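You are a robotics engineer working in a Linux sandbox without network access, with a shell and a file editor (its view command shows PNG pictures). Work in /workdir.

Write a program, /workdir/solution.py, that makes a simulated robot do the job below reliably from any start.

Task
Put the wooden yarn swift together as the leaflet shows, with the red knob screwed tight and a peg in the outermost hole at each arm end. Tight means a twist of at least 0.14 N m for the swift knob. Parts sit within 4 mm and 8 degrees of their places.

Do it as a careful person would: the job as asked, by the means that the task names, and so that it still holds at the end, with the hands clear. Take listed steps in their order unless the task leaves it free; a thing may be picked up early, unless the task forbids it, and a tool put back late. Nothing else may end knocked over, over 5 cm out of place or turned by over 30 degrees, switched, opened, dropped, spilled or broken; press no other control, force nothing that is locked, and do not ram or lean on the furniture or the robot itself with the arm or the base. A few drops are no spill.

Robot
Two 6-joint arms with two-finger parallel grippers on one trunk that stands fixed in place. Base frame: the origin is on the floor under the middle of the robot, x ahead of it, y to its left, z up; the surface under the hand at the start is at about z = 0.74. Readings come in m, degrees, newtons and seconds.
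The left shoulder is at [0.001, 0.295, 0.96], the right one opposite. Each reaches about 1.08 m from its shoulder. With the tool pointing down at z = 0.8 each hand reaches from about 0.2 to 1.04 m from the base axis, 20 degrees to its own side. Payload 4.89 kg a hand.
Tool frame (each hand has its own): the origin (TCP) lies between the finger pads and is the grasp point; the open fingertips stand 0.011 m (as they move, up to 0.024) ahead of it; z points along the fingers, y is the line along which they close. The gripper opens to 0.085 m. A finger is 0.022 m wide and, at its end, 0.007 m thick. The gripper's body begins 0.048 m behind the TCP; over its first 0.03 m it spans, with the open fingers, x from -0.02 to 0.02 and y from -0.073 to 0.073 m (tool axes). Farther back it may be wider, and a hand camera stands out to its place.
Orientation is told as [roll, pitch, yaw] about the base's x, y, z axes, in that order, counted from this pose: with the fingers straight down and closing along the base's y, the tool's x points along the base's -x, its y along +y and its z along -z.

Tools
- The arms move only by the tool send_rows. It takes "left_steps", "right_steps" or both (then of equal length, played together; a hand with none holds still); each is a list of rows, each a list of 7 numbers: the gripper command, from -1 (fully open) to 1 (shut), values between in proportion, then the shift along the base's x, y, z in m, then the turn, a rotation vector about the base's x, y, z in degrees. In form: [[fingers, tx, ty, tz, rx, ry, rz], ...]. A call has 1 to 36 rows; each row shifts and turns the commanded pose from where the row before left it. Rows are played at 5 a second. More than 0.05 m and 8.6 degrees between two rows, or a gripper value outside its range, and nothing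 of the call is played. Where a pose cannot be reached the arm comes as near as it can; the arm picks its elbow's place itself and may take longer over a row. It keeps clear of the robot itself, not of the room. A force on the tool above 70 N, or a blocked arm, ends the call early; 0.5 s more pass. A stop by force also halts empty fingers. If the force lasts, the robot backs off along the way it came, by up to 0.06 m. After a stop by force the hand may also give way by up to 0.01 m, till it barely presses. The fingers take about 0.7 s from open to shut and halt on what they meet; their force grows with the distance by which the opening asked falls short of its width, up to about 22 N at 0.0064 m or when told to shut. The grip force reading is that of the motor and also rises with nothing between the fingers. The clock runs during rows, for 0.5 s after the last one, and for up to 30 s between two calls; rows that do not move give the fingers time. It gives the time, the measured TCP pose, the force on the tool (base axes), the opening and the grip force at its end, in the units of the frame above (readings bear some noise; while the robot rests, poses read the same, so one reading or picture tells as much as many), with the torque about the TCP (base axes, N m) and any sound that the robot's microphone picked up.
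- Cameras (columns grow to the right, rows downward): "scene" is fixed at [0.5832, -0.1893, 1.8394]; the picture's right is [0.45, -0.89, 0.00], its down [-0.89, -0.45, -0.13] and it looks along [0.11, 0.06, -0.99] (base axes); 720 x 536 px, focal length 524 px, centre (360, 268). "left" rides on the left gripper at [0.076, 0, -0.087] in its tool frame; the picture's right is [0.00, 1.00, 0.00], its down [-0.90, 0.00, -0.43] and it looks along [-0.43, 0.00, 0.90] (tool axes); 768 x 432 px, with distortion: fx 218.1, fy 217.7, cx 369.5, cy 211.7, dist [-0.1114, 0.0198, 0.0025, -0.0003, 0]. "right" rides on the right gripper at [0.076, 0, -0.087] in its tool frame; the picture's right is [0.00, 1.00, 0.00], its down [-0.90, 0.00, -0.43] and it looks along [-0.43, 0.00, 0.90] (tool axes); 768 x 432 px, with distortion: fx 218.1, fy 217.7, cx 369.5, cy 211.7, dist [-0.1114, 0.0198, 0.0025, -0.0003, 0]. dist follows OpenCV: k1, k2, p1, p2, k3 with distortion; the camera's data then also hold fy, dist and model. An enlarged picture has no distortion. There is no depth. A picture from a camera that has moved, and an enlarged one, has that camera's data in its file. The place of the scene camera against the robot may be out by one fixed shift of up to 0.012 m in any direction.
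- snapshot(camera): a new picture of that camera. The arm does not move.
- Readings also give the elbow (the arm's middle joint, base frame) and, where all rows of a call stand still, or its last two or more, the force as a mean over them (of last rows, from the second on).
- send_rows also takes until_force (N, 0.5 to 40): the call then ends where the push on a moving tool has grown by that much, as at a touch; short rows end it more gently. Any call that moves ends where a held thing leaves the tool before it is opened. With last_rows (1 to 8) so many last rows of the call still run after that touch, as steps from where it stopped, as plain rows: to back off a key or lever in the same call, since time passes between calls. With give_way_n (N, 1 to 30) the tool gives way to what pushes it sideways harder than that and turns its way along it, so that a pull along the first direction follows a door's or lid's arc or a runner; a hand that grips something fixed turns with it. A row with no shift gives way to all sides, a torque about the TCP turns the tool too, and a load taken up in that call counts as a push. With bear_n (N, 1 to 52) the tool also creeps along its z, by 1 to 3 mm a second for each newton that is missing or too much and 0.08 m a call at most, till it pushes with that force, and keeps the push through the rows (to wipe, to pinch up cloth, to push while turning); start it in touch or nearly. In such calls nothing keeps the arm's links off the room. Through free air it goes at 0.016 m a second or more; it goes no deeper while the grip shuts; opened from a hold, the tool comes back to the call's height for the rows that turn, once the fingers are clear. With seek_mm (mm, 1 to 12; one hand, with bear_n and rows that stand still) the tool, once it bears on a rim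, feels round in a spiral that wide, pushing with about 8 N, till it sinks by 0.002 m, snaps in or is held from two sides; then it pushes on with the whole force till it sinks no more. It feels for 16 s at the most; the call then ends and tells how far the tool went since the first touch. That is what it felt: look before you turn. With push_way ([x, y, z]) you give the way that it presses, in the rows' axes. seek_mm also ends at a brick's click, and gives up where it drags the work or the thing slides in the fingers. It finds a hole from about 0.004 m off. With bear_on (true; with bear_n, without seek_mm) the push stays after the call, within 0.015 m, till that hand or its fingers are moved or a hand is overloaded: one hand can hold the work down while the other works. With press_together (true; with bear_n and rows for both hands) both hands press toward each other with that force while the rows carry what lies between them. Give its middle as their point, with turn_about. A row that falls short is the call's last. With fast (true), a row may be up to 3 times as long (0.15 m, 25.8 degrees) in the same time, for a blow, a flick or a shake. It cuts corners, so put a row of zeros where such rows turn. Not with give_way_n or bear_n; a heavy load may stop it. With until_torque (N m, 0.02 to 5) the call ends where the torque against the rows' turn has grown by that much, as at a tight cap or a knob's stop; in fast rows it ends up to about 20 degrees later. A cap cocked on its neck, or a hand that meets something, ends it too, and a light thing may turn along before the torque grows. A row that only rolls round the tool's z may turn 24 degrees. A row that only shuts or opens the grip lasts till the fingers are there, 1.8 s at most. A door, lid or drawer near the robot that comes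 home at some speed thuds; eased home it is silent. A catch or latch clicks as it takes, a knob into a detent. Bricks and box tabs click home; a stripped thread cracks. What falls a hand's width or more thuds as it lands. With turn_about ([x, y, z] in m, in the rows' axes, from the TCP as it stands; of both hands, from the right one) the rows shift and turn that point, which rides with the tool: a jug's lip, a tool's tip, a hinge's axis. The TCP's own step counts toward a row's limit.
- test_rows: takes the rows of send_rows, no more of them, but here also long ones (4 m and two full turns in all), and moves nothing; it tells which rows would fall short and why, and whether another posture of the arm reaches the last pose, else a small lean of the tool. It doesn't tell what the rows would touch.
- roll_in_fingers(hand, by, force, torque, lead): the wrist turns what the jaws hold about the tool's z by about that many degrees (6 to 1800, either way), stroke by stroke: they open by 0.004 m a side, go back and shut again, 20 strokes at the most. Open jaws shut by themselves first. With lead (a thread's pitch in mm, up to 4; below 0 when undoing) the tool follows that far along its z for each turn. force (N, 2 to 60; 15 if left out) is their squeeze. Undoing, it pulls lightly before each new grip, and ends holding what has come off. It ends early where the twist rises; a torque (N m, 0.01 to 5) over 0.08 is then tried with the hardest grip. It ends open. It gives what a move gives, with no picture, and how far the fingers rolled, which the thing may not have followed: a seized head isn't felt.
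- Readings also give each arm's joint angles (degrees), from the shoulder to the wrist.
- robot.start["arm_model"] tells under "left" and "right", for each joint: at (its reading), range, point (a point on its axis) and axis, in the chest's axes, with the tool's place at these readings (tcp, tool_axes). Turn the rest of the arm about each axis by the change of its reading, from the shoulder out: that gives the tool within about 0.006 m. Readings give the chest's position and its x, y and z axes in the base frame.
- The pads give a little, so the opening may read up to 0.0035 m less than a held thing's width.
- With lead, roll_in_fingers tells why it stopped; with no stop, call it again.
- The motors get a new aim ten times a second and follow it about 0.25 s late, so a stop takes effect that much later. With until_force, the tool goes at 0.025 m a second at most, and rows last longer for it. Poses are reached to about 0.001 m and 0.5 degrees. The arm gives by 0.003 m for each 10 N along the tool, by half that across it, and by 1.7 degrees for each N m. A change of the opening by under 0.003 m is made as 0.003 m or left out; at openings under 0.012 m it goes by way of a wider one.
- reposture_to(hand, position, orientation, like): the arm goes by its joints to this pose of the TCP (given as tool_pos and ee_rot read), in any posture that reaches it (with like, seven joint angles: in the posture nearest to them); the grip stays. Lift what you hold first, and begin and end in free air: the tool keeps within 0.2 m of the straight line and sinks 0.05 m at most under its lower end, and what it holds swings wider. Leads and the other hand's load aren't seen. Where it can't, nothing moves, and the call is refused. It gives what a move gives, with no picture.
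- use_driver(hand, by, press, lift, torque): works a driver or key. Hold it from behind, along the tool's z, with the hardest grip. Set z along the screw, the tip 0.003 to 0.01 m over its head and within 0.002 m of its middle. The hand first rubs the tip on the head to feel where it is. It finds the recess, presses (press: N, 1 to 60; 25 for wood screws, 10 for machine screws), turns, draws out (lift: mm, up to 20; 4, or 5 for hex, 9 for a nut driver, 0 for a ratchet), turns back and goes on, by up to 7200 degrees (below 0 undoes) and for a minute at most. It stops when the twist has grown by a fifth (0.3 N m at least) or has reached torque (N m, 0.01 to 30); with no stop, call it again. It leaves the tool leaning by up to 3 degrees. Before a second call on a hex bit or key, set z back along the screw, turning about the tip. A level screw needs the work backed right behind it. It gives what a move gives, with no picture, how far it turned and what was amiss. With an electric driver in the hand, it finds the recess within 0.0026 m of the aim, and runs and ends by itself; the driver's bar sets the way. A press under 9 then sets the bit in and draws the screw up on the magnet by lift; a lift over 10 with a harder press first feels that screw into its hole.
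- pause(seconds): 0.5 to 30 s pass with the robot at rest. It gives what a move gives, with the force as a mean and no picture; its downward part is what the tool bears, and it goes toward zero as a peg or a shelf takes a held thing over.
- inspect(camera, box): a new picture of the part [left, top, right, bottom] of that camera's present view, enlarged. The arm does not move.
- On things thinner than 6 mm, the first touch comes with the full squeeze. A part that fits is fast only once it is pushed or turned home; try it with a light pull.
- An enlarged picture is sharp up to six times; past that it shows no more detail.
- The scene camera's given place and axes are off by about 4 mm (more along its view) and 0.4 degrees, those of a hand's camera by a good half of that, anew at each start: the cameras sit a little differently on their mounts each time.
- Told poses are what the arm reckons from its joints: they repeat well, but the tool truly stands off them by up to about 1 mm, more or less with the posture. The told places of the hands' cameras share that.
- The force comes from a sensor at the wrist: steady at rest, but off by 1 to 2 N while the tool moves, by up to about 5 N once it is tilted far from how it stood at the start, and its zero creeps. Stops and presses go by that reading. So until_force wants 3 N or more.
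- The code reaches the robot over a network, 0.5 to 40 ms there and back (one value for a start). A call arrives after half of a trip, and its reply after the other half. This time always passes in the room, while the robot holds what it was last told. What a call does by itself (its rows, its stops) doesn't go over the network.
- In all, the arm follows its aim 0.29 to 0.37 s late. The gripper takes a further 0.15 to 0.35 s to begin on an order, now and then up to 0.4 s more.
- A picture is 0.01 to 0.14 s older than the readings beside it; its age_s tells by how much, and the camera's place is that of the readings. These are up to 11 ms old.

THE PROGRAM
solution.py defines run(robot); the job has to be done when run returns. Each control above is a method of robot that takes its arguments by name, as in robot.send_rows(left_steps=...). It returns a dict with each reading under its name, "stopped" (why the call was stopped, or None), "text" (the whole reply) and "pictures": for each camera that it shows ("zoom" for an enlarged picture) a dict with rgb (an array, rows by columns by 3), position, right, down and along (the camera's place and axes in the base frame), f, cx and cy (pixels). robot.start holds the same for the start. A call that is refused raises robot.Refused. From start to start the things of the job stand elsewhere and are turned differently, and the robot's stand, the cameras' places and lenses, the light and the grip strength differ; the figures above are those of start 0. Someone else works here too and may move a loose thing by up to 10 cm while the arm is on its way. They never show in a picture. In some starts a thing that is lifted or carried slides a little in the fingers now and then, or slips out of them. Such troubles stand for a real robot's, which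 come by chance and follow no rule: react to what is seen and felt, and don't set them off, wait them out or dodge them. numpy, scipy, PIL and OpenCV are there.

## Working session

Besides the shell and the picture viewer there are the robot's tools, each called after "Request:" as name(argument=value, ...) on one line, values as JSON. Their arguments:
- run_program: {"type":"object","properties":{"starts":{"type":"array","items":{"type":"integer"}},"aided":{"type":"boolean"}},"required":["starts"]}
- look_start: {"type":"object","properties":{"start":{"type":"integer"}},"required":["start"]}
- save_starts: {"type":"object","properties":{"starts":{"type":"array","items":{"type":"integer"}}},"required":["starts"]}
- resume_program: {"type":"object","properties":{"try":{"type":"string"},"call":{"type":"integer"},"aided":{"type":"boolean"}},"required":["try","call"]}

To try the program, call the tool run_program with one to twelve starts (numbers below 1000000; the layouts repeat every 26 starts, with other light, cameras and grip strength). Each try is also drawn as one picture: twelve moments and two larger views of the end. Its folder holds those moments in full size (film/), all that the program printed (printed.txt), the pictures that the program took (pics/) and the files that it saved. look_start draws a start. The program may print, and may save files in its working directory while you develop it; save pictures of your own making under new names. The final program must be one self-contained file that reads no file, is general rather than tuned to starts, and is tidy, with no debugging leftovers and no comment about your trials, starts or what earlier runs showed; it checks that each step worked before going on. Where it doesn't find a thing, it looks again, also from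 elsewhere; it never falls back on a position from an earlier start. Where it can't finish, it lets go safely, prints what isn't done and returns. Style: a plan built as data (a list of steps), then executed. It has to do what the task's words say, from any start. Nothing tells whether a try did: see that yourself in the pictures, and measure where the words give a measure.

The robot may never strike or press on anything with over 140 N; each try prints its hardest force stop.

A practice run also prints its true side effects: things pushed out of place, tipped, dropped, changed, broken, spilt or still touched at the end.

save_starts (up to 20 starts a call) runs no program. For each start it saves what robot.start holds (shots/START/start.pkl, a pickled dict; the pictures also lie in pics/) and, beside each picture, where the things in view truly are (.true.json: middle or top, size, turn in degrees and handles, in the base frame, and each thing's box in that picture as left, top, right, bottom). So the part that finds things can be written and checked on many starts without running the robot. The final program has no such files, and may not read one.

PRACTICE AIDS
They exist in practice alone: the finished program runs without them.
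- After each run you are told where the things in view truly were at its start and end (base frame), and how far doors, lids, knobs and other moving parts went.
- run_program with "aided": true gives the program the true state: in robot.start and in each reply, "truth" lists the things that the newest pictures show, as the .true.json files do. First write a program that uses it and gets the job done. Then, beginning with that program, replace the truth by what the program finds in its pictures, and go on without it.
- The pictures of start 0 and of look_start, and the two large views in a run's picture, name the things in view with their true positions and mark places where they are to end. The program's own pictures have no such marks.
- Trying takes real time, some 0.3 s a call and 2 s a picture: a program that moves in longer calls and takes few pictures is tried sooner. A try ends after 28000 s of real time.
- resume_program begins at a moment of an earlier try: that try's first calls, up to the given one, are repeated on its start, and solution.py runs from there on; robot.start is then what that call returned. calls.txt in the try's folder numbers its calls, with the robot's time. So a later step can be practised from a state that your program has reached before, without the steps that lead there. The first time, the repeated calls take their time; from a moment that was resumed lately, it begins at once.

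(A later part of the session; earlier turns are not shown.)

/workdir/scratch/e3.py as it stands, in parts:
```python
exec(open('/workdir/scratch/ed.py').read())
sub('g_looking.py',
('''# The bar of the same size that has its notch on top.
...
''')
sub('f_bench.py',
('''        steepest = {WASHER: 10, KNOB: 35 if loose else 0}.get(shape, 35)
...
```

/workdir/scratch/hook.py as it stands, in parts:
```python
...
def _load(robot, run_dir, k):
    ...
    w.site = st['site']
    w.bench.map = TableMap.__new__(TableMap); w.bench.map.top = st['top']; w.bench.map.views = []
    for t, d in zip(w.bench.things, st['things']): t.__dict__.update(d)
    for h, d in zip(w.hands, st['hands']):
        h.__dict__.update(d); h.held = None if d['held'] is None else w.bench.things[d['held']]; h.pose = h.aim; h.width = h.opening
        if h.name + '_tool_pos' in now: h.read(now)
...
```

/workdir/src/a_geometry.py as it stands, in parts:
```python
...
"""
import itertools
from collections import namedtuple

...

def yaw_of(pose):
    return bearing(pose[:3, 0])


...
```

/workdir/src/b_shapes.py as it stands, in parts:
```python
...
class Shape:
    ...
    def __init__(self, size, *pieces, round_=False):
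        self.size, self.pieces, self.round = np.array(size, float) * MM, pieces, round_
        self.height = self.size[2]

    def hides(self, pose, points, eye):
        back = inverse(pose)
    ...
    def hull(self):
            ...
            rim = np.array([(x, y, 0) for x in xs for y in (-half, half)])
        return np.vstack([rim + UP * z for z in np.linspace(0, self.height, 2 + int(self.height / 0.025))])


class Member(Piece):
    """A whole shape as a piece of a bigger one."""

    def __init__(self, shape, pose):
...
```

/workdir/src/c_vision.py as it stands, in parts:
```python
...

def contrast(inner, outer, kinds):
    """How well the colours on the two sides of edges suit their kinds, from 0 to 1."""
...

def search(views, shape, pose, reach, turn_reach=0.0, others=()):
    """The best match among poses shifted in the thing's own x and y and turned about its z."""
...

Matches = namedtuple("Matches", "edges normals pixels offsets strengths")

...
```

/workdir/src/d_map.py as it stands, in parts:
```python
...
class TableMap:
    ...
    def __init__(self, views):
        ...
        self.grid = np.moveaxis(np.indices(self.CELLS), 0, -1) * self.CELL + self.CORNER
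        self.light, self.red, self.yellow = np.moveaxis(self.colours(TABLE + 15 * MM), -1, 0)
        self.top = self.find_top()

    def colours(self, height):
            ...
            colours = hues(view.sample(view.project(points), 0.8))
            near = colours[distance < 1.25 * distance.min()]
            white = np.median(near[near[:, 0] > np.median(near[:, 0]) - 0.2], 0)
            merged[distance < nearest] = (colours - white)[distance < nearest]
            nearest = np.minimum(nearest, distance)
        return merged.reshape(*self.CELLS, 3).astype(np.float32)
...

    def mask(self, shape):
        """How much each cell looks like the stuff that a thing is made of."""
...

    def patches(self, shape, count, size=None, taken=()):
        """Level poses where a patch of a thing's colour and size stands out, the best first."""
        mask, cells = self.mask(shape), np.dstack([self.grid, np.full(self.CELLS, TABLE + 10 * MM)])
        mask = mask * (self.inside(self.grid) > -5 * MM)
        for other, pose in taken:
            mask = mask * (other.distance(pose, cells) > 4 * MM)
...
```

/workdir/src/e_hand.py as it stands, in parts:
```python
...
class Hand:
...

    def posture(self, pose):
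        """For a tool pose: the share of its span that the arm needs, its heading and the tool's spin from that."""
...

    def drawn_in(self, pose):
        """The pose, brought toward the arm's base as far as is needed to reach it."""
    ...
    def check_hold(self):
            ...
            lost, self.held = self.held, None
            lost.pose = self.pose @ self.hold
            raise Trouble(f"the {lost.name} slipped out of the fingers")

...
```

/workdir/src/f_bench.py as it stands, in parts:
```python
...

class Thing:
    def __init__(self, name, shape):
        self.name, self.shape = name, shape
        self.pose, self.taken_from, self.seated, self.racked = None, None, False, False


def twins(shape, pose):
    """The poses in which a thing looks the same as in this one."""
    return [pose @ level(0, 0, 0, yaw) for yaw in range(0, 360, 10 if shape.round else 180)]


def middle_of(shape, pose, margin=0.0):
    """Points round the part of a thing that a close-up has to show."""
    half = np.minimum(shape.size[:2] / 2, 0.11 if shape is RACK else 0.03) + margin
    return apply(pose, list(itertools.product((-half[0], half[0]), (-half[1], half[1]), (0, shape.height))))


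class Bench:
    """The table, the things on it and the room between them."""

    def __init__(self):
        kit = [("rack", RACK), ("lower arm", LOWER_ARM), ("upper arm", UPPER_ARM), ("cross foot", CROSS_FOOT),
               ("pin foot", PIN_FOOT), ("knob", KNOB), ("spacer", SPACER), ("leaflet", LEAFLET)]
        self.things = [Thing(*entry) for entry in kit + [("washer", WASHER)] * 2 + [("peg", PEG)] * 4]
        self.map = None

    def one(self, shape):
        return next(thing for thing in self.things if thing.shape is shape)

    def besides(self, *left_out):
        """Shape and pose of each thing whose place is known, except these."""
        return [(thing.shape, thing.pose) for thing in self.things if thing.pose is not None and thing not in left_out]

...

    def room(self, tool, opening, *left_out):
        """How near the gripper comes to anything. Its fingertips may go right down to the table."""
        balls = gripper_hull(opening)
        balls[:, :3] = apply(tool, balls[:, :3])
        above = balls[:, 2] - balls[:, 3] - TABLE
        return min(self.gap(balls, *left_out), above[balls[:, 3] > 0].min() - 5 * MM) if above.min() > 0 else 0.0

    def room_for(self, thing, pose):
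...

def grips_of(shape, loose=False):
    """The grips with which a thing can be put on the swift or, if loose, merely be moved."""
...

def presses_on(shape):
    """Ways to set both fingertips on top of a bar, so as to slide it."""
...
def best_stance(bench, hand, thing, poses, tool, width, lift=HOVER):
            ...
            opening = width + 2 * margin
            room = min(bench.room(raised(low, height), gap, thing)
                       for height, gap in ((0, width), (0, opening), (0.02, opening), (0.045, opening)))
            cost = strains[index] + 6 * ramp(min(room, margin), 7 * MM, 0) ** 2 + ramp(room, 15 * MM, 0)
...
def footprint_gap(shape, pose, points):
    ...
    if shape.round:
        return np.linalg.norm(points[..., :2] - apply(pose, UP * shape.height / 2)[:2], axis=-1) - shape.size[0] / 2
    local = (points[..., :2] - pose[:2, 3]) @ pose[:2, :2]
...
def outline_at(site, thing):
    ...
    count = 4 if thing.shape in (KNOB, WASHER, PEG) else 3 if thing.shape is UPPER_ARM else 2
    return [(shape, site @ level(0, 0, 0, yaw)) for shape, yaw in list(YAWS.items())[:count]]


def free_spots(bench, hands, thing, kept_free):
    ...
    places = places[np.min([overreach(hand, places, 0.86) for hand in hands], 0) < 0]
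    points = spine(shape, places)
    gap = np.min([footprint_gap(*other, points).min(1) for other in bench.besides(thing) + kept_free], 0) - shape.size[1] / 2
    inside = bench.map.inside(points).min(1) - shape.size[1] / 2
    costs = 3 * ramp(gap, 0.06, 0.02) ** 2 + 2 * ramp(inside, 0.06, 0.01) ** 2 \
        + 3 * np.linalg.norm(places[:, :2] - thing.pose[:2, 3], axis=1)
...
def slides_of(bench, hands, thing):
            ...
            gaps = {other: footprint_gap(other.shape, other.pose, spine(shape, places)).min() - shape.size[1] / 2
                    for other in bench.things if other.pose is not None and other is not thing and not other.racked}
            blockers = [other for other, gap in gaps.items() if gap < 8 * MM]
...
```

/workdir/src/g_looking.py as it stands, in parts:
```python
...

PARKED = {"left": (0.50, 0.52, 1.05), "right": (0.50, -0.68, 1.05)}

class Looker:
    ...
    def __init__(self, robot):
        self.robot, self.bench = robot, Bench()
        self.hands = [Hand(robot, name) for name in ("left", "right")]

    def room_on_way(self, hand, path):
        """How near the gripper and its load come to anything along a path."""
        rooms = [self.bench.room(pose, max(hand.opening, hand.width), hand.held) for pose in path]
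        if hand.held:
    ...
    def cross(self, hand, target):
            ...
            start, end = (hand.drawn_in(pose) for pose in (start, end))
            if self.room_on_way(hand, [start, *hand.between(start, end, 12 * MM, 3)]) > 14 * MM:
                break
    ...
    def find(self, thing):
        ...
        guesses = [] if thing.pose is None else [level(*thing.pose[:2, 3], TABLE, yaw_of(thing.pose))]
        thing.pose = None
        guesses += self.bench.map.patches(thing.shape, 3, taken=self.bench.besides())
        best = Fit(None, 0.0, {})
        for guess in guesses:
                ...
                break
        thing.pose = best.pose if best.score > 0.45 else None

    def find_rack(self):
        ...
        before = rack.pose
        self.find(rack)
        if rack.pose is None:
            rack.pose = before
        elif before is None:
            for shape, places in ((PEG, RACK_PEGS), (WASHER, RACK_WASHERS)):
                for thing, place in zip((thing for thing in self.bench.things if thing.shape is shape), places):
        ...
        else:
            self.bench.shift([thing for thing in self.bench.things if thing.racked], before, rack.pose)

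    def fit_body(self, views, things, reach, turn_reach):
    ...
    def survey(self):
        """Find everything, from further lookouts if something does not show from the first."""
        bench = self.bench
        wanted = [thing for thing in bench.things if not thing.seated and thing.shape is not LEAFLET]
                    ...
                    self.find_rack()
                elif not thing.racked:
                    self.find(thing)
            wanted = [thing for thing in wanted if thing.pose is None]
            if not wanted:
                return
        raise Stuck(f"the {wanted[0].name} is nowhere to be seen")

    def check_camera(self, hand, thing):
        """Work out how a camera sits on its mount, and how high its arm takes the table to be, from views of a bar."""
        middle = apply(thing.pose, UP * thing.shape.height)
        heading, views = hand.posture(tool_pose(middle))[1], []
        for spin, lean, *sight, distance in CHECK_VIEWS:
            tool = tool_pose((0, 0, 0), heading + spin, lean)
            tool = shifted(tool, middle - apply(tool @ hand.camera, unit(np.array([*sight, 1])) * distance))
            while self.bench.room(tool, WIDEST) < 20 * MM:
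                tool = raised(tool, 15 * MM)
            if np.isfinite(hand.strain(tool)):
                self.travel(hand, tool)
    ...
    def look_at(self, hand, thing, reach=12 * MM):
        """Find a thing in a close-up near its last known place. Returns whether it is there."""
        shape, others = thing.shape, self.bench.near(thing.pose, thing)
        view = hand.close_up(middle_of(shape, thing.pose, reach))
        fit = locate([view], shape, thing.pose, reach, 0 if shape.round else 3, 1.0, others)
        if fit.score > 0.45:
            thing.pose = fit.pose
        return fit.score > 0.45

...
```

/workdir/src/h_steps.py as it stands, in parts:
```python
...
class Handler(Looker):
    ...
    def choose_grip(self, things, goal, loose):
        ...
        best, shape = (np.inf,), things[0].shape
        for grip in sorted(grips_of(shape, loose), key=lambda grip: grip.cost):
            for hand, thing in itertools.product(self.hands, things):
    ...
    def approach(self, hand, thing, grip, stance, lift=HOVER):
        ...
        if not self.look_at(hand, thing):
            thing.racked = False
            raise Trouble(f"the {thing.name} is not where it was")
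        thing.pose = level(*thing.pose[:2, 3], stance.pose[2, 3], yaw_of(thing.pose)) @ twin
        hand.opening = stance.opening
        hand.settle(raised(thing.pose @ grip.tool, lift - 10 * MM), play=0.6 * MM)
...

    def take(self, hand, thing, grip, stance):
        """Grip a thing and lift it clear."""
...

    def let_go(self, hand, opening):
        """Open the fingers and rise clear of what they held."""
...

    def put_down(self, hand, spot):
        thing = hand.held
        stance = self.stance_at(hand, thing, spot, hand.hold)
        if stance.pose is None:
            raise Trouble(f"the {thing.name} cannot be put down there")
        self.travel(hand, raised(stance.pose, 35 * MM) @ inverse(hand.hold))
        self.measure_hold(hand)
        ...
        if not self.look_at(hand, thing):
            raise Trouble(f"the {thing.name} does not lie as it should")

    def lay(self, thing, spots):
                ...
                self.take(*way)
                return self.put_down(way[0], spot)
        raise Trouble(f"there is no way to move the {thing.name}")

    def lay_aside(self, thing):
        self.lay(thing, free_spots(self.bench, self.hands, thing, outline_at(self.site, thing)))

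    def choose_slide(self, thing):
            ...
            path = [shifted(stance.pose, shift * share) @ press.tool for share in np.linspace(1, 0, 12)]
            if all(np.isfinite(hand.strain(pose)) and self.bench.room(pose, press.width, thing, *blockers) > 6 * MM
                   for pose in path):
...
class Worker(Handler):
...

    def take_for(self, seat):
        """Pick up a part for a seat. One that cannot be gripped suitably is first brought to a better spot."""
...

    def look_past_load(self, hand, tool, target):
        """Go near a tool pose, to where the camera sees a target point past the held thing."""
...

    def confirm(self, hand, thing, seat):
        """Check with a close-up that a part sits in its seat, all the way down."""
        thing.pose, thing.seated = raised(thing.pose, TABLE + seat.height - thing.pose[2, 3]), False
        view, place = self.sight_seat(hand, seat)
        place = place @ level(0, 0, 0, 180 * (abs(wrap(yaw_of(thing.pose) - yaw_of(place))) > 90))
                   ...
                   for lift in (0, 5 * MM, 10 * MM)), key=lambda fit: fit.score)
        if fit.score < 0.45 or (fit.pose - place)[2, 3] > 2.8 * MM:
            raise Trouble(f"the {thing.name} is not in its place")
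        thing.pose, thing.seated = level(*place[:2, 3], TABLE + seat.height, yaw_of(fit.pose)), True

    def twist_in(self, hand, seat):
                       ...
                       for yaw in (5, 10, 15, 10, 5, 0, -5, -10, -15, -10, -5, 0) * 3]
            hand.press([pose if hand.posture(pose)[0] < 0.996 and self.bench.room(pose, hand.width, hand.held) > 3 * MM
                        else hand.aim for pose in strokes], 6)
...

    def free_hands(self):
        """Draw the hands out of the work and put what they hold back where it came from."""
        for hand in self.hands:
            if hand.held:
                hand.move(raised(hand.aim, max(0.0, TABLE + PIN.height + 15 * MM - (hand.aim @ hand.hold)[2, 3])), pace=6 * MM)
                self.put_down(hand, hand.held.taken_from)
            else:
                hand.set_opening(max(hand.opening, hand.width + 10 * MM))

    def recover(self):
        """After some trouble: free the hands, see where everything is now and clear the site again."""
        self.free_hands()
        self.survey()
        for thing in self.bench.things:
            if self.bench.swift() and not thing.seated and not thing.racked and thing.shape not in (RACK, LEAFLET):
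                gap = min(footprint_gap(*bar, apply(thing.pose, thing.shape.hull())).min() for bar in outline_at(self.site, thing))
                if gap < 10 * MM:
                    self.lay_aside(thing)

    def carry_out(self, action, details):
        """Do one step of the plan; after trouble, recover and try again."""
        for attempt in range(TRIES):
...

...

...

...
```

```bash
cd /workdir; cat > /tmp/e1.py <<'E'
exec(open('/workdir/scratch/ed.py').read())
sub('a_geometry.py',
('''def yaw_of(pose):
    return bearing(pose[:3, 0])
''','''def yaw_of(pose):
    return bearing(pose[:3, 0]) if abs(pose[2, 0]) < 0.7 else bearing(pose[:3, 1]) - 90
'''))
sub('b_shapes.py',
('''        self.height = self.size[2]
''','''        self.height = self.size[2]
        self.middle = UP * self.height / 2
'''),
('''        return np.vstack([rim + UP * z for z in np.linspace(0, self.height, 2 + int(self.height / 0.025))])
''','''        return np.vstack([rim + UP * z for z in np.linspace(0, self.height, 2 + int(self.height / 0.025))])

    def posed(self, middle, rotation):
        """The pose that has the thing's middle at a point."""
        return pose_of(middle, rotation) @ pose_of(-self.middle)
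'''))
cut('c_vision.py','def search(','Matches = ','''def outlines(views, shape, pose, count, others=()):
    """For each picture that shows a thing: the picture, some of the edges, their normals and the size of a pixel."""
    found = []
    for view in views:
        edges, _, normals = view.edges(shape, pose, others)
        if len(normals) >= 12:
            pick = np.linspace(0, len(normals) - 1, min(len(normals), count)).astype(int)
            found.append((view, choose(edges, pick), normals[pick], view.pixel_size(pose[:3, 3])))
    return found


def either_side(view, points, normals, width):
    """The colours so many pixels inside and outside of edge points."""
    pixels = view.project(points)
    return [view.sample(pixels + side * width * normals, 0.6 * width) for side in (-1, 1)]


def search(views, shape, pose, reach, turn_reach=0.0, others=()):
    """The best match among poses shifted in the thing's own x and y and turned about its z."""
    sights = outlines(views, shape, pose, 240, others)
    if not sights:
        return pose
    reach = np.broadcast_to(reach, 2)
    step = max(min(pixel for *_, pixel in sights), np.sqrt(reach.prod()) / 12)
    radius = max(np.linalg.norm(edges.points[:, :2], axis=1).max() for _, edges, *_ in sights)
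    turns = np.linspace(-turn_reach, turn_reach, 2 * int(np.ceil(np.radians(turn_reach) * radius / step / 1.5)) + 1)
    xs, ys = (np.linspace(-r, r, 2 * int(np.ceil(r / step)) + 1) for r in reach)
    shifts = np.array([(x, y, 0) for x in xs for y in ys])
    scores = np.zeros((len(turns), len(shifts)))
    for (view, edges, normals, pixel), (row, yaw) in itertools.product(sights, enumerate(turns)):
        points = apply(pose, edges.points @ turn(UP * yaw).T + shifts[:, None])
        inner, outer = either_side(view, points, normals, max(1.2, step / pixel))
        scores[row] += contrast(inner, outer, edges.kinds) @ group_weights(edges)
    row, column = np.unravel_index(scores.argmax(), scores.shape)
    return pose @ level(*shifts[column], turns[row])


''')
sub('c_vision.py',
('''def contrast(inner''','''def against_table(colours, seen):
    """Hues relative to those of the table top, which is the brightest common thing among the hues seen."""
    return colours - np.median(seen[seen[:, 0] > np.median(seen[:, 0]) - 0.2], 0)


def likeness(shape, colours):
    """How much some hues, relative to the table top, look like the stuff that a thing is made of."""
    light, red, yellow = np.moveaxis(colours, -1, 0)
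    if shape is KNOB:
        return ramp(red, 0.6, 0.9) * ramp(red - yellow, 0.4, 0.7)
    if shape is SPACER:
        return ramp(light, -0.6, -1.0) * ramp(red, 0.05, 0.18) * ramp(red, 0.7, 0.5) * ramp(yellow, 0.45, 0.3)
    if shape is WASHER:
        return ramp(yellow, 0.55, 0.85) * ramp(yellow - red, 0.2, 0.45)
    if shape is PEG:
        return ramp(light, -0.55, -0.3) * ramp(yellow, 0.12, 0.25) * ramp(red, 0.5, 0.35)
    if shape is RACK:
        return ramp(yellow, 0.25, 0.4) * ramp(yellow - red, -0.05, 0.1)
    return ramp(red, 0.3, 0.45) * ramp(red, 1.1, 0.9) * ramp(yellow - red, 0.1, 0.0) * ramp(light, -2.0, -1.7)


def contrast(inner'''))
cut('d_map.py','    def mask(self, shape):','    def patches','')
sub('d_map.py',
('''        self.light, self.red, self.yellow = np.moveaxis(self.colours(TABLE + 15 * MM), -1, 0)
''','''        self.hues = self.colours(TABLE + 15 * MM)
'''),
('''            near = colours[distance < 1.25 * distance.min()]
            white = np.median(near[near[:, 0] > np.median(near[:, 0]) - 0.2], 0)
            merged[distance < nearest] = (colours - white)[distance < nearest]
''','''            merged[distance < nearest] = against_table(colours, colours[distance < 1.25 * distance.min()])[distance < nearest]
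'''),
('''        mask, cells = self.mask(shape), np.dstack([self.grid, np.full(self.CELLS, TABLE + 10 * MM)])
        mask = mask * (self.inside(self.grid) > -5 * MM)
''','''        cells = np.dstack([self.grid, np.full(self.CELLS, TABLE + 10 * MM)])
        mask = likeness(shape, self.hues) * (self.inside(self.grid) > -5 * MM)
'''))
open('/workdir/src/cc_fallen.py','w').write('''

# ---------------------------------------------------------------- things that have fallen

def tinted(view, shape, others):
    """A copy of a close-up that shows what looks like a thing's stuff. Where other things are, that counts for less."""
    pixels = np.moveaxis(np.mgrid[:view.size[1]:4, :view.size[0]:4][::-1], 0, -1) + 1.5
    rays = np.insert((pixels - view.centre) / view.focal, 2, 1, axis=-1).reshape(-1, 3) @ view.pose[:3, :3].T
    bare = view.shows(view.eye + rays * (TABLE - view.eye[2]) / rays[:, 2:], others)
    colours = hues(view.sample(pixels, 1.5)).reshape(-1, 3)
    tint = likeness(shape, against_table(colours, colours[bare] if bare.any() else colours)) * (0.4 + 0.6 * bare)
    other = copy.copy(view)
    other.rgb = cv2.resize(np.dstack([tint.reshape(pixels.shape[:2])] * 3).astype(np.float32), tuple(view.size))
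    other.smoothed = {}
    return other


def swarm(views, shape, guess, reach):
    """Match a thing's outline to tinted pictures with ever narrower swarms of poses, shifted and turned every way."""
    random, sights = np.random.default_rng(0), outlines(views, shape, guess, 80)
    free = np.array([1, 1, 1, 1, 1, not shape.round])
    levers = np.sqrt(np.sum(shape.size ** 2) - shape.size ** 2) / 2
    steps = random.uniform(-1, 1, (3000, 6)) * ([reach] * 3 + [25] * 3) * free
    for width in np.geomspace(7, 1.5, 10) * MM:
        scores = np.zeros(len(steps))
        for view, edges, normals, pixel in sights:
            points = (edges.points - shape.middle) @ turn(-steps[:, 3:]) + shape.middle + steps[:, None, :3]
            inner, outer = either_side(view, apply(guess, points), normals, width / pixel)
            scores += (inner - outer)[..., 0] @ group_weights(edges)
        best = steps[np.argsort(-scores)[:40]]
        steps = np.repeat(best, 15, 0) + random.normal(size=(600, 6)) * 0.6 * width * [1, 1, 1, *np.degrees(1 / levers)] * free
    return Fit(shape.posed(apply(guess, shape.middle + best[0, :3]), guess[:3, :3] @ turn(best[0, 3:])), scores.max(), {})


def attitudes(shape, yaw):
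    """Rough ways in which a fallen thing may lie."""
    if not shape.round:
        return [turn(UP * yaw) @ turn((roll, 0, 0)) for roll in range(0, 360, 90)]
    tilts = {PEG: (0, 90), WASHER: (0, 50), SPACER: (0, 45, 90), KNOB: (0, 45, 90, 135, 180)}[shape]
    return [turn(UP * way) @ turn((0, tilt, 0)) for tilt in tilts for way in range(0, 360, 45 if tilt % 180 else 360)]


def trued(shape, pose, others):
    """A fitted pose made level if it is nearly so, and set on the table or on the top that it nearly touches."""
    axis, tilt = pose[:3, 2], slant(pose)
    if shape in (SPACER, WASHER) and tilt > 90:
        axis, tilt = -axis, 180 - tilt
    if tilt < 3:
        rotation = turn(UP * yaw_of(pose))
    else:
        rotation = turn(UP * bearing(axis)) @ turn((0, tilt, 0)) if shape.round else pose[:3, :3]
    pose = shape.posed(apply(pose, shape.middle), rotation)
    floors = [TABLE] + [place[2, 3] + other.height for other, place in others]
    gap = min((apply(pose, shape.hull())[:, 2].min() - floor for floor in floors), key=abs)
    return raised(pose, -gap) if abs(gap) < 2 * MM else pose


def locate_fallen(views, shape, guess, reach, others):
    """Find a thing that may lie any way round, and on other things, in close-ups from several sides."""
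    tints, middle = [tinted(view, shape, others) for view in views], (*apply(guess, shape.middle)[:2], TABLE + 30 * MM)
    rough = [swarm(tints, shape, shape.posed(middle, attitude), reach) for attitude in attitudes(shape, yaw_of(guess))]
    best = Fit(None, 0.0, {})
    for start in rough[:1] + sorted(rough[1:], key=lambda fit: -fit.score)[:5]:
        fit = start
        for play in (4 * MM, 2 * MM):
            fit = refine(views, shape, fit.pose, (5, 5, 5, 15, 15, 0 if shape.round else 5), play, others)
        core = apply(fit.pose, shape.middle + (0.35 * shape.size[0], 0, 0))
        if start.score > 0.1 and fit.score > best.score + 0.02 and all(other.distance(place, core) > 0 for other, place in others):
            best = fit._replace(pose=trued(shape, fit.pose, others))
    return best
''')
sub('a_geometry.py',('import itertools\n','import copy\nimport itertools\n'))

cut('e_hand.py','    def posture(','    def drawn_in','''    def bones(self, pose):
        """For a tool pose: the arm's heading, the axis of the wrist's middle joint, and the way to the forearm's end."""
        centre = pose[:3, 3] - self.length * pose[:3, 2] - self.base
        heading = bearing(centre) - np.degrees(np.arcsin(np.clip(self.sideways / np.hypot(*centre[:2]), -1, 1)))
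        across = along(heading + 90)
        outward = unit(np.cross(pose[:3, 2], across))
        return heading, outward, centre - self.sideways * across - self.wrist * outward

    def posture(self, pose):
        """For a tool pose: the share of its span that the arm needs, its heading and the tool's spin from that."""
        heading, outward, joint = self.bones(pose)
        return np.linalg.norm(joint) / self.span, heading, bearing(-outward @ pose[:3, :2])

    def hulls(self, pose, opening):
        """Balls (x, y, z and radius) that cover the gripper, and balls that cover wrist and forearm."""
        gripper = gripper_hull(opening)
        gripper[:, :3] = apply(pose, gripper[:, :3])
        heading, _, joint = self.bones(pose)
        across = along(heading + 90)
        elbow = (joint + unit(np.cross(joint, across)) * np.sqrt(max(self.span ** 2 - joint @ joint, 0))) / 2
        links = np.vstack([np.linspace(joint, joint + self.sideways * across, 4), np.linspace(joint, elbow, 9)])
        return gripper, np.insert(links + self.base, 3, 62 * MM, axis=1)

    def strain(self, pose):
        """How awkward a pose is for the arm; infinite where it is out of reach."""
        stretch, _, spin = self.posture(pose)
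        if not 0.4 < stretch < 0.994 or abs(spin) > 170 or slant(pose) < 120:
            return np.inf
        return 3 * ramp(stretch, 0.95, 0.994) ** 2 + (spin / 170) ** 2

''')
sub('e_hand.py',
('''            lost.pose = self.pose @ self.hold
''','''            lost.pose, lost.doubted = self.pose @ self.hold, True
'''))

cut('f_bench.py','class Thing:','def middle_of','''class Thing:
    """A part or a fixture. Once it is doubted, its pose only tells where it was last."""

    def __init__(self, name, shape, pose=None):
        self.name, self.shape, self.pose = name, shape, pose
        self.taken_from, self.seat = None, None
        self.seated, self.racked, self.doubted = False, False, False

    @property
    def known(self):
        return self.pose is not None and not self.doubted

    @property
    def flat(self):
        """Whether it lies on the table, the right way up."""
        return slant(self.pose) < 3 and abs(self.pose[2, 3] - TABLE) < 3 * MM

    @property
    def tumbled(self):
        return self.shape.round and slant(self.pose) > 10


def twins(shape, pose):
    """The poses in which a thing looks the same as in this one and is gripped along a level line."""
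    poses = [pose @ level(0, 0, 0, yaw) for yaw in range(0, 360, 10 if shape.round else 180)]
    return [twin for twin in poses if abs(twin[2, 1]) < 0.15 or not shape.round]


''')
sub('f_bench.py',
("for thing in self.things if thing.pose is not None and thing not in left_out]","for thing in self.things if thing.known and thing not in left_out]"),
("for other in bench.things if other.pose is not None and other is not thing","for other in bench.things if other.known and other is not thing"),
('''    def room(self, tool, opening, *left_out):
        """How near the gripper comes to anything. Its fingertips may go right down to the table."""
        balls = gripper_hull(opening)
        balls[:, :3] = apply(tool, balls[:, :3])
        above = balls[:, 2] - balls[:, 3] - TABLE
        return min(self.gap(balls, *left_out), above[balls[:, 3] > 0].min() - 5 * MM) if above.min() > 0 else 0.0
''','''    def room(self, hand, tool, opening, *left_out):
        """How near an arm and its gripper come to anything. The fingertips may go right down to the table."""
        gripper, links = hand.hulls(tool, opening)
        balls = np.vstack([gripper, links])
        above = balls[:, 2] - balls[:, 3] - TABLE
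        if above.min() <= 0:
            return 0.0
        return min(self.gap(gripper, *left_out), self.gap(links, *left_out), above[balls[:, 3] > 0].min() - 5 * MM)
'''),
("bench.room(raised(low, height), gap, thing)","bench.room(hand, raised(low, height), gap, thing)"),
("in ((0, width), (0, opening), (0.02, opening)","in ((1.4 * MM, width), (0, opening), (0.02, opening)"),
("apply(pose, UP * shape.height / 2)[:2]","apply(pose, shape.middle)[:2]"),
)
cut('f_bench.py','def grips_of','def presses_on','''def tumbled_grips(shape, pose):
    """Grips on a round thing that lies tilted, on its side or on its head."""
    height, depth, _ = PADS[shape]
    for at, way, lean in itertools.product({PEG: (70, 50, 30, 85)}.get(shape, [height]), (0, 180), (0, 20, -20, 35, -35, -45, -55)):
        point = apply(pose, UP * at * MM)
        grip = pitched_grip(shape, lean, ((point[2] - TABLE) / MM, min(depth, 6), 0.8))
        if at > 60 or shape is not PEG or lean == 0:
            yield grip._replace(tool=inverse(pose) @ level(*point[:2], TABLE, yaw_of(pose) + way) @ grip.tool,
                                cost=grip.cost + abs(at - height) / 15)


def grips_of(thing, loose):
    """The grips with which a thing can be put on the swift or, if loose, merely be moved."""
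    shape = thing.shape
    if thing.tumbled:
        return list(tumbled_grips(shape, thing.pose))
    if shape is WASHER and not thing.racked:
        return [pitched_grip(shape, 0, (1.5, 1.2, 0.3))]
    if shape.round:
        least, most = LEANS[shape] if not loose or shape in (WASHER, PEG) else (-55, 35)
        return [pitched_grip(shape, lean, PADS[shape]) for lean in (0, 10, -10, 18, -18, 26, -26, 35, -35, -45, -55)
                if least <= lean <= most]
    pads = (shape.height / MM / 2 + 2, shape.height / MM / 2 - 2, 3)
    ways = [(35, 0), (35, 12), (35, -12)] + [(-38, 0), (-38, 15), (-38, 28), (38, -28)] * loose
    return [pitched_grip(shape, lean, pads, offset * MM) for offset, lean in ways]


''')
sub('f_bench.py',
('''    points = spine(shape, places)
    gap = np.min([footprint_gap(*other, points).min(1) for other in bench.besides(thing) + kept_free], 0) - shape.size[1] / 2
    inside = bench.map.inside(points).min(1) - shape.size[1] / 2
''','''    points, half = spine(shape, places), shape.size[1:].max() / 2 if shape.round else shape.size[1] / 2
    gap = np.min([footprint_gap(*other, points).min(1) for other in bench.besides(thing) + kept_free], 0) - half
    inside = bench.map.inside(points).min(1) - half
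'''))

sub('g_looking.py',
("self.bench.room(pose, max(","self.bench.room(hand, pose, max("),
('''        self.hands = [Hand(robot, name) for name in ("left", "right")]
''','''        self.hands = [Hand(robot, name) for name in ("left", "right")]
        self.berth = 14 * MM
'''),
("12 * MM, 3)]) > 14 * MM:","12 * MM, 3)]) > self.berth:"),
('''        thing.pose = None
        guesses += self.bench.map.patches(thing.shape, 3, taken=self.bench.besides())
''','''        guesses += self.bench.map.patches(thing.shape, 3, taken=self.bench.besides(thing))
'''),
('''        thing.pose = best.pose if best.score > 0.45 else None
''','''        if best.score > 0.45:
            thing.pose = best.pose
        return best.score > 0.45

    def view_from(self, hand, point, spin, lean, *sight, distance):
        """Go to where the camera has a point at some place in its picture, from so far off or as much more as is safe."""
        tool = tool_pose((0, 0, 0), hand.posture(tool_pose(point))[1] + spin, lean)
        tool = shifted(tool, point - apply(tool @ hand.camera, unit(np.array([*sight, 1])) * distance))
        while self.bench.room(hand, tool, WIDEST) < 20 * MM:
            tool = raised(tool, 15 * MM)
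        return tool

    def seek(self, thing):
        """Look from three sides for a thing that may lie any way round, where its colour shows and where it last was."""
        shape, best = thing.shape, Fit(None, 0.0, {})
        patches = self.bench.map.patches(shape, 2, shape.size[[2, 1]] if shape is PEG else None, self.bench.besides(thing))
        for guess in sorted(patches + [thing.pose], key=lambda guess: apart(guess, thing.pose) + 0.15 * (guess is thing.pose)):
            point = np.array([*apply(guess, shape.middle)[:2], TABLE + 30 * MM])
            hand = min(self.hands, key=lambda hand: overreach(hand, point, 0))
            half = np.maximum(shape.size[:2], shape.height) / 2 + 45 * MM
            corners = apply(level(*point, yaw_of(guess)), list(itertools.product(*zip(-half, half), (-0.03, 0.05))))
            views = []
            for sight in SEEK_VIEWS:
                self.travel(hand, hand.drawn_in(self.view_from(hand, point, 0, 0, *sight, distance=0.3)))
                views.append(hand.close_up(corners))
            best = max(best, locate_fallen(views, shape, guess, 40 * MM, self.bench.besides(thing)), key=lambda fit: fit.score)
            if best.score > 0.62:
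                break
        if best.score > 0.45:
            thing.pose, thing.racked = best.pose, thing.racked and np.linalg.norm((best.pose - thing.pose)[:3, 3]) < 4 * MM
        return best.score > 0.45
'''),
('''        self.find(rack)
        if rack.pose is None:
            rack.pose = before
        elif before is None:
''','''        if self.find(rack) and before is None:
'''),
('''        else:
            self.bench.shift([thing for thing in self.bench.things if thing.racked]''','''        elif before is not None:
            self.bench.shift([thing for thing in self.bench.things if thing.racked]'''),
('''PARKED = ''','''# Where in the picture a fallen thing lies in the views that are taken of it.
SEEK_VIEWS = [(0.55, 0.05), (0, -0.4), (-0.55, 0.05)]

PARKED = '''),
('''        """Find everything, from further lookouts if something does not show from the first."""
''','''        """Find everything, from further lookouts if something does not show from the first. Returns what is missing."""
'''),
('''                elif not thing.racked:
                    self.find(thing)
            wanted = [thing for thing in wanted if thing.pose is None]
            if not wanted:
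                return
        raise Stuck(f"the {wanted[0].name} is nowhere to be seen")
''','''                elif thing.pose is None:
                    self.find(thing)
                elif not thing.racked:
                    thing.doubted = thing.doubted or not thing.flat or not self.find(thing)
            for thing in wanted:
                thing.doubted = thing.doubted and not self.seek(thing)
            wanted = [thing for thing in wanted if not thing.known]
            if not wanted:
                break
        return wanted
'''),
('''        middle = apply(thing.pose, UP * thing.shape.height)
        heading, views = hand.posture(tool_pose(middle))[1], []
        for spin, lean, *sight, distance in CHECK_VIEWS:
            tool = tool_pose((0, 0, 0), heading + spin, lean)
            tool = shifted(tool, middle - apply(tool @ hand.camera, unit(np.array([*sight, 1])) * distance))
            while self.bench.room(tool, WIDEST) < 20 * MM:
                tool = raised(tool, 15 * MM)
''','''        views = []
        for *way, distance in CHECK_VIEWS:
            tool = self.view_from(hand, apply(thing.pose, UP * thing.shape.height), *way, distance=distance)
'''),
('''        shape, others = thing.shape, self.bench.near(thing.pose, thing)
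        view = hand.close_up(middle_of(shape, thing.pose, reach))
        fit = locate([view], shape, thing.pose, reach, 0 if shape.round else 3, 1.0, others)
        if fit.score > 0.45:
            thing.pose = fit.pose
''','''        shape, pose = thing.shape, thing.pose
        view = hand.close_up(middle_of(shape, pose, reach))
        if thing.tumbled:
            pose = level(*apply(pose, shape.middle), yaw_of(pose))
            shape = group(pose, [(shape, thing.pose)])
        fit = locate([view], shape, pose, reach, 0 if shape.round else 3, 1.0, self.bench.near(pose, thing))
        if fit.score > 0.45:
            self.bench.shift([thing], pose, fit.pose)
'''))
E
python /tmp/e1.py; ls src; echo src/*.py
```

```text
a_geometry.py
b_shapes.py
c_vision.py
cc_fallen.py
d_map.py
e_hand.py
f_bench.py
g_looking.py
h_steps.py
i_plan.py
src/a_geometry.py src/b_shapes.py src/c_vision.py src/cc_fallen.py src/d_map.py src/e_hand.py src/f_bench.py src/g_looking.py src/h_steps.py src/i_plan.py
```

```bash
cd /workdir; cat > /tmp/e2.py <<'E'
exec(open('/workdir/scratch/ed.py').read())
sub('e_hand.py',
('''            lost.pose, lost.doubted = self.pose @ self.hold, True
            raise Trouble(f"the {lost.name} slipped out of the fingers")
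''','''            lost.pose = self.pose @ self.hold
            raise lost.doubt("slipped out of the fingers")
'''))
sub('f_bench.py',
('''    @property
    def known(self):''','''    def doubt(self, what):
        """Have the thing looked for anew. Returns the trouble to raise."""
        self.seated, self.doubted = False, True
        return Trouble(f"the {self.name} {what}")

    @property
    def known(self):'''),
('''    return [(shape, site @ level(0, 0, 0, yaw)) for shape, yaw in list(YAWS.items())[:count]]
''','''    return [] if site is None else [(shape, site @ level(0, 0, 0, yaw)) for shape, yaw in list(YAWS.items())[:count]]
'''))
sub('h_steps.py',
("sorted(grips_of(shape, loose)","sorted(grips_of(things[0], loose)"),
('''            thing.racked = False
            raise Trouble(f"the {thing.name} is not where it was")
        thing.pose = level(*thing.pose[:2, 3], stance.pose[2, 3], yaw_of(thing.pose)) @ twin
''','''            raise thing.doubt("is not where it was")
        thing.pose = raised(thing.pose, (stance.pose - thing.pose)[2, 3]) @ twin
'''),
("self.bench.room(pose, press.width,","self.bench.room(hand, pose, press.width,"),
("self.bench.room(pose, hand.width,","self.bench.room(hand, pose, hand.width,"),
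('''            raise Trouble(f"the {thing.name} does not lie as it should")''','''            raise thing.doubt("does not lie as it should")'''),
)
cut('h_steps.py','    def take(self','    def let_go','''    def grasp(self, hand, thing, grip, stance):
        """Close the fingers on a thing."""
        tool = self.approach(hand, thing, grip, stance)
        if hand.sink(tool[2, 3], 3.5 * MM, 5) and (hand.pose - tool)[2, 3] > 2 * MM:
            raise thing.doubt("has something beside it that the fingers met")
        hand.set_opening(0.0)
        if abs(hand.width - grip.width) > 3 * MM:
            hand.set_opening(stance.opening)
            raise thing.doubt("did not come between the fingers as it should")
        hand.held, hand.hold = thing, inverse(raised(tool, (hand.pose - tool)[2, 3])) @ thing.pose

    def take(self, hand, thing, grip, stance):
        """Grip a thing and lift it clear."""
        self.grasp(hand, thing, grip, stance)
        thing.taken_from, thing.racked = [thing.pose] * bool(thing.flat or thing.racked), False
        hand.move(raised(hand.aim, (30 if thing.shape is PEG else 15) * MM), pace=8 * MM)

''')
sub('f_bench.py',("self.taken_from, self.seat = None, None","self.taken_from, self.seat = [], None"))
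sub('h_steps.py',
('''    def put_down(self, hand, spot):
        thing = hand.held
        stance = self.stance_at(hand, thing, spot, hand.hold)
        if stance.pose is None:
            raise Trouble(f"the {thing.name} cannot be put down there")
''','''    def put_down(self, hand, spots):
        """Put the held thing on the first of some spots that the hand can manage."""
        thing = hand.held
        stances = (self.stance_at(hand, thing, spot, hand.hold) for spot in spots)
        stance = next((stance for stance in stances if stance.pose is not None), None)
        if stance is None:
            raise Trouble(f"the {thing.name} cannot be put down")
'''),
("return self.put_down(way[0], spot)","return self.put_down(way[0], [spot])"),
('''    def lay_aside(self, thing):
        self.lay(thing, free_spots(self.bench, self.hands, thing, outline_at(self.site, thing)))
''','''    def spots_for(self, thing):
        """Poses for a thing out of the way on the table: standing, and lying on its side."""
        shape, spots = thing.shape, free_spots(self.bench, self.hands, thing, outline_at(self.site, thing))
        lying = [shape.posed(apply(spot, UP * shape.size[0] / 2), turn(UP * yaw) @ turn((0, 90, 0)))
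                 for spot in spots for yaw in range(0, 360, 30)]
        return spots, lying * (shape in (SPACER, KNOB, PEG))

    def lay_aside(self, thing, goal=None):
        """Set a thing up out of the way. If it has tumbled too awkwardly for that, lay it so that it can go on from there."""
        spots, lying = self.spots_for(thing)
        handy = (spot for spot in lying * bool(thing.tumbled)
                 if self.choose_grip([Thing(thing.name, thing.shape, spot)], spots[0] if goal is None else goal, loose=True))
        self.lay(thing, itertools.chain(spots * (thing.shape is not PEG), handy))
'''))
cut('h_steps.py','    def take_for','    def look_past_load','''    def stands_in(self, thing):
        """Whether a part has entered the seat that it was taken to."""
        if thing.seat is None or thing.seated:
            return False
        place = self.place_of(thing.seat)
        square = thing.shape.round or abs(wrap(yaw_of(thing.pose) - yaw_of(place), 180)) < 5
        return square and apart(thing.pose, place) < 7 * MM and slant(thing.pose) < 8 \\
            and (thing.pose - place)[2, 3] < thing.seat.entry - 2 * MM

    def take_for(self, seat):
        """Pick up a part for a seat, a stray one first. One that cannot be gripped suitably is first laid better."""
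        things = [thing for thing in self.bench.things if thing.shape is seat.shape and not thing.seated]
        things = [thing for thing in things if not thing.racked][:1] or things
        way = self.choose_grip(things, self.place_of(seat), loose=False)
        if not way:
            things = things[:1]
            self.lay_aside(things[0], self.place_of(seat))
            way = self.choose_grip(things, self.place_of(seat), loose=False)
        if not way:
            raise Trouble(f"the {things[0].name} cannot be gripped where it lies")
        way[1].seat = seat
        self.take(*way)
        return way[0]

    def way_to(self, thing):
        """How to grip a part that stands on the swift."""
        way = self.choose_grip([thing], None, loose=False)
        if not way:
            raise thing.doubt("cannot be gripped where it stands")
        return way

''')
sub('h_steps.py',
('''        thing.pose, thing.seated = raised(thing.pose, TABLE + seat.height - thing.pose[2, 3]), False
''','''        thing.pose, trouble = raised(thing.pose, TABLE + seat.height - thing.pose[2, 3]), thing.doubt("is not in its place")
'''),
('''        if fit.score < 0.45 or (fit.pose - place)[2, 3] > 2.8 * MM:
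            raise Trouble(f"the {thing.name} is not in its place")
        thing.pose, thing.seated = level(*place[:2, 3], TABLE + seat.height, yaw_of(fit.pose)), True
''','''        if fit.score < 0.45 or (fit.pose - place)[2, 3] > proud:
            raise trouble
        thing.settle_at(level(*place[:2, 3], TABLE + seat.height, yaw_of(fit.pose)))
'''),
('''    def confirm(self, hand, thing, seat):
        """Check with a close-up that a part sits in its seat, all the way down."""
''','''    def confirm(self, hand, thing, proud=4.5 * MM):
        """Check with a close-up that a part sits in its seat, and no more than so proud of it."""
        seat = thing.seat
'''))
sub('f_bench.py',
('''    @property
    def known(self):''','''    def settle_at(self, pose):
        self.pose, self.seated, self.doubted = pose, True, False

    @property
    def known(self):'''))
cut('h_steps.py','    def free_hands','    def gather','''    def free_hands(self):
        """Draw the hands out of the work and put what they hold back where it came from, or else aside."""
        for hand in self.hands:
            thing = hand.held
            if thing:
                hand.move(raised(hand.aim, max(0.0, TABLE + PIN.height + 15 * MM - (hand.aim @ hand.hold)[2, 3])), pace=6 * MM)
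                home, thing.taken_from = thing.taken_from, []
                standing, lying = self.spots_for(thing)
                self.put_down(hand, home + (lying + standing if thing.shape is PEG else standing + lying))
            else:
                hand.set_opening(max(hand.opening, hand.width + 10 * MM))
            hand.move(raised(hand.aim, max(0.0, TABLE + 0.2 - hand.aim[2, 3])), pace=20 * MM)

    def is_astray(self, thing):
        """Whether a loose part lies badly or in the way. Pegs and washers are picked up from wherever they lie."""
        if not thing.known or thing.seated or thing.shape in (RACK, LEAFLET, PEG, WASHER):
            return False
        if not thing.flat:
            return not (thing.shape is KNOB and self.stands_in(thing))
        points = apply(thing.pose, thing.shape.hull())
        return thing.shape is not PIN_FOOT and any(footprint_gap(*bar, points).min() < 10 * MM
                                                   for bar in outline_at(self.site, thing))

    def recover(self):
        """After some trouble: free the hands, see where everything is now, and put right what lies astray."""
        self.free_hands()
        for _ in range(5):
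            missing = self.survey()
            if self.bench.swift():
                self.site = self.bench.one(PIN_FOOT).pose
            for thing in filter(self.stands_in, self.bench.things):
                place = self.place_of(thing.seat)
                if thing.known and thing.shape is not PEG and (thing.pose - place)[2, 3] < 4 * MM:
                    thing.settle_at(level(*place[:3, 3], yaw_of(thing.pose)))
            astray = list(filter(self.is_astray, self.bench.things))
            if not astray:
                break
            self.lay_aside(max(astray, key=lambda thing: apply(thing.pose, thing.shape.middle)[2]))
        if missing or astray:
            raise Trouble(f"the {(missing + astray)[0].name} is lost or lies badly")

    def carry_out(self, action, details):
        """Do one step of the plan; after trouble, recover and try again, giving things a wider berth."""
        for attempt in range(TRIES):
            self.berth = min(BERTH + attempt * 10 * MM, 45 * MM)
            try:
                if attempt:
                    self.recover()
                return action(self, *details)
            except (Trouble, self.robot.Refused) as trouble:
                print(f"Trouble: {trouble}")
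        raise Stuck("one step kept going wrong")

    def stand_down(self):
        """Put down whatever is held and take the hands clear."""
        for _ in range(TRIES):
            try:
                self.free_hands()
                for hand in self.hands:
                    self.park(hand)
                return
            except (Trouble, self.robot.Refused) as trouble:
                print(f"Trouble: {trouble}")

    # ------------------------------------------------------------ the kinds of step

    def find_parts(self):
        missing = self.survey()
        if missing:
            raise Stuck(f"the {missing[0].name} is nowhere to be seen")

''')
cut('h_steps.py','    def put_on','    def wrench','''    def is_filled(self, seat):
        return any(thing.seat == seat for thing in self.bench.swift())

    def put_on(self, seat):
        if not self.is_filled(seat):
            hand = self.take_for(seat)
            thing = hand.held
            _, stance = self.fit_on(hand, seat)
            self.let_go(hand, stance.opening)
            self.confirm(hand, thing)

    def start_knob(self, seat):
        """Set the knob on the pin and give it half a turn under a light push, so that its thread takes."""
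        knob = self.bench.one(KNOB)
        if self.is_filled(seat):
            return
        if self.stands_in(knob):
            hand, _, _, stance = way = self.way_to(knob)
            self.grasp(*way)
        else:
            hand = self.take_for(seat)
            tool, stance = self.line_up(hand, seat)
            hand.sink(tool[2, 3], 1.2 * MM)
            if (hand.pose - tool)[2, 3] > seat.entry - 2.5 * MM:
                hand.press([hand.aim] * 3, 4, seek_mm=4)
            if not 4 * MM < (hand.pose - tool)[2, 3] < seat.entry - 2.5 * MM:
                raise Trouble("the knob does not go on the pin")
        angle = min(180, hand.posture(hand.aim)[2] + 160)
        hand.press(hand.swing((hand.pose @ hand.hold)[:3, 3], angle, 8), 3)
        self.let_go(hand, stance.opening)
        knob.settle_at(level(*knob.pose[:3, 3]))

''')
cut('h_steps.py','    def tighten',None,'''    def tighten(self, seat):
        """Run the knob down its thread, twist it tight and check that it has come all the way down."""
        self.start_knob(seat)
        hand, knob, _, _ = way = self.way_to(self.bench.one(KNOB))
        tool = self.approach(*way)
        hand.sink(tool[2, 3], 3.5 * MM, 5)
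        for _ in range(6):
            resists = hand.roll(1080)
            hand.move(raised(tool, (hand.pose - tool)[2, 3]))
            if resists and self.wrench(hand) > TIGHT * 1.1:
                hand.move(raised(tool, HOVER), pace=10 * MM)
                return self.confirm(hand, knob, 3 * MM)
        raise knob.doubt("does not get tight")

    def leave_peg(self, hand, tool, stance, proud):
        """Bring the arm level again by its peg, let go and check the peg."""
        peg = hand.held
        hand.move(tool, pace=3 * MM)
        self.let_go(hand, stance.opening)
        self.confirm(hand, peg, proud)

    def put_peg(self, seats):
        """Fill a hole: one where a peg stands half in, the one across from a lone peg, or else the farthest."""
        for peg in filter(self.stands_in, self.bench.things):
            hand, _, _, stance = way = self.way_to(peg)
            self.grasp(*way)
            self.twist_in(hand, peg.seat)
            tool = level(*peg.pose[:2, 3], TABLE + peg.seat.height, yaw_of(peg.pose)) @ inverse(hand.hold)
            return self.leave_peg(hand, tool, stance, 4 * MM)
        free = [seat for seat in seats if not self.is_filled(seat)]
        seat = max(free, key=lambda seat: self.place_of(seat)[0, 3] - sum(other.on is seat.on for other in free))
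        hand = self.take_for(seat)
        for _ in range(3):
            tool, stance = self.line_up(hand, seat)
            hand.sink(tool[2, 3] - 5 * MM, 1.2 * MM, 3)
            if self.twist_in(hand, seat):
                return self.leave_peg(hand, tool, stance, 2.8 * MM)
            hand.move(raised(tool, seat.entry + 14 * MM), pace=4 * MM)
        raise Trouble("the peg does not go into its hole")
''')
sub('g_looking.py',("self.berth = 14 * MM","self.berth = BERTH"),
('''PARKED = ''','''# How far a travelling hand keeps off things.
BERTH = 14 * MM

PARKED = '''))
sub('i_plan.py',("Worker.survey","Worker.find_parts"))
E
python /tmp/e2.py; ./build.sh final && python -m pyflakes solution.py 2>&1 | head
```

```text
python3.13: No module named pyflakes
```

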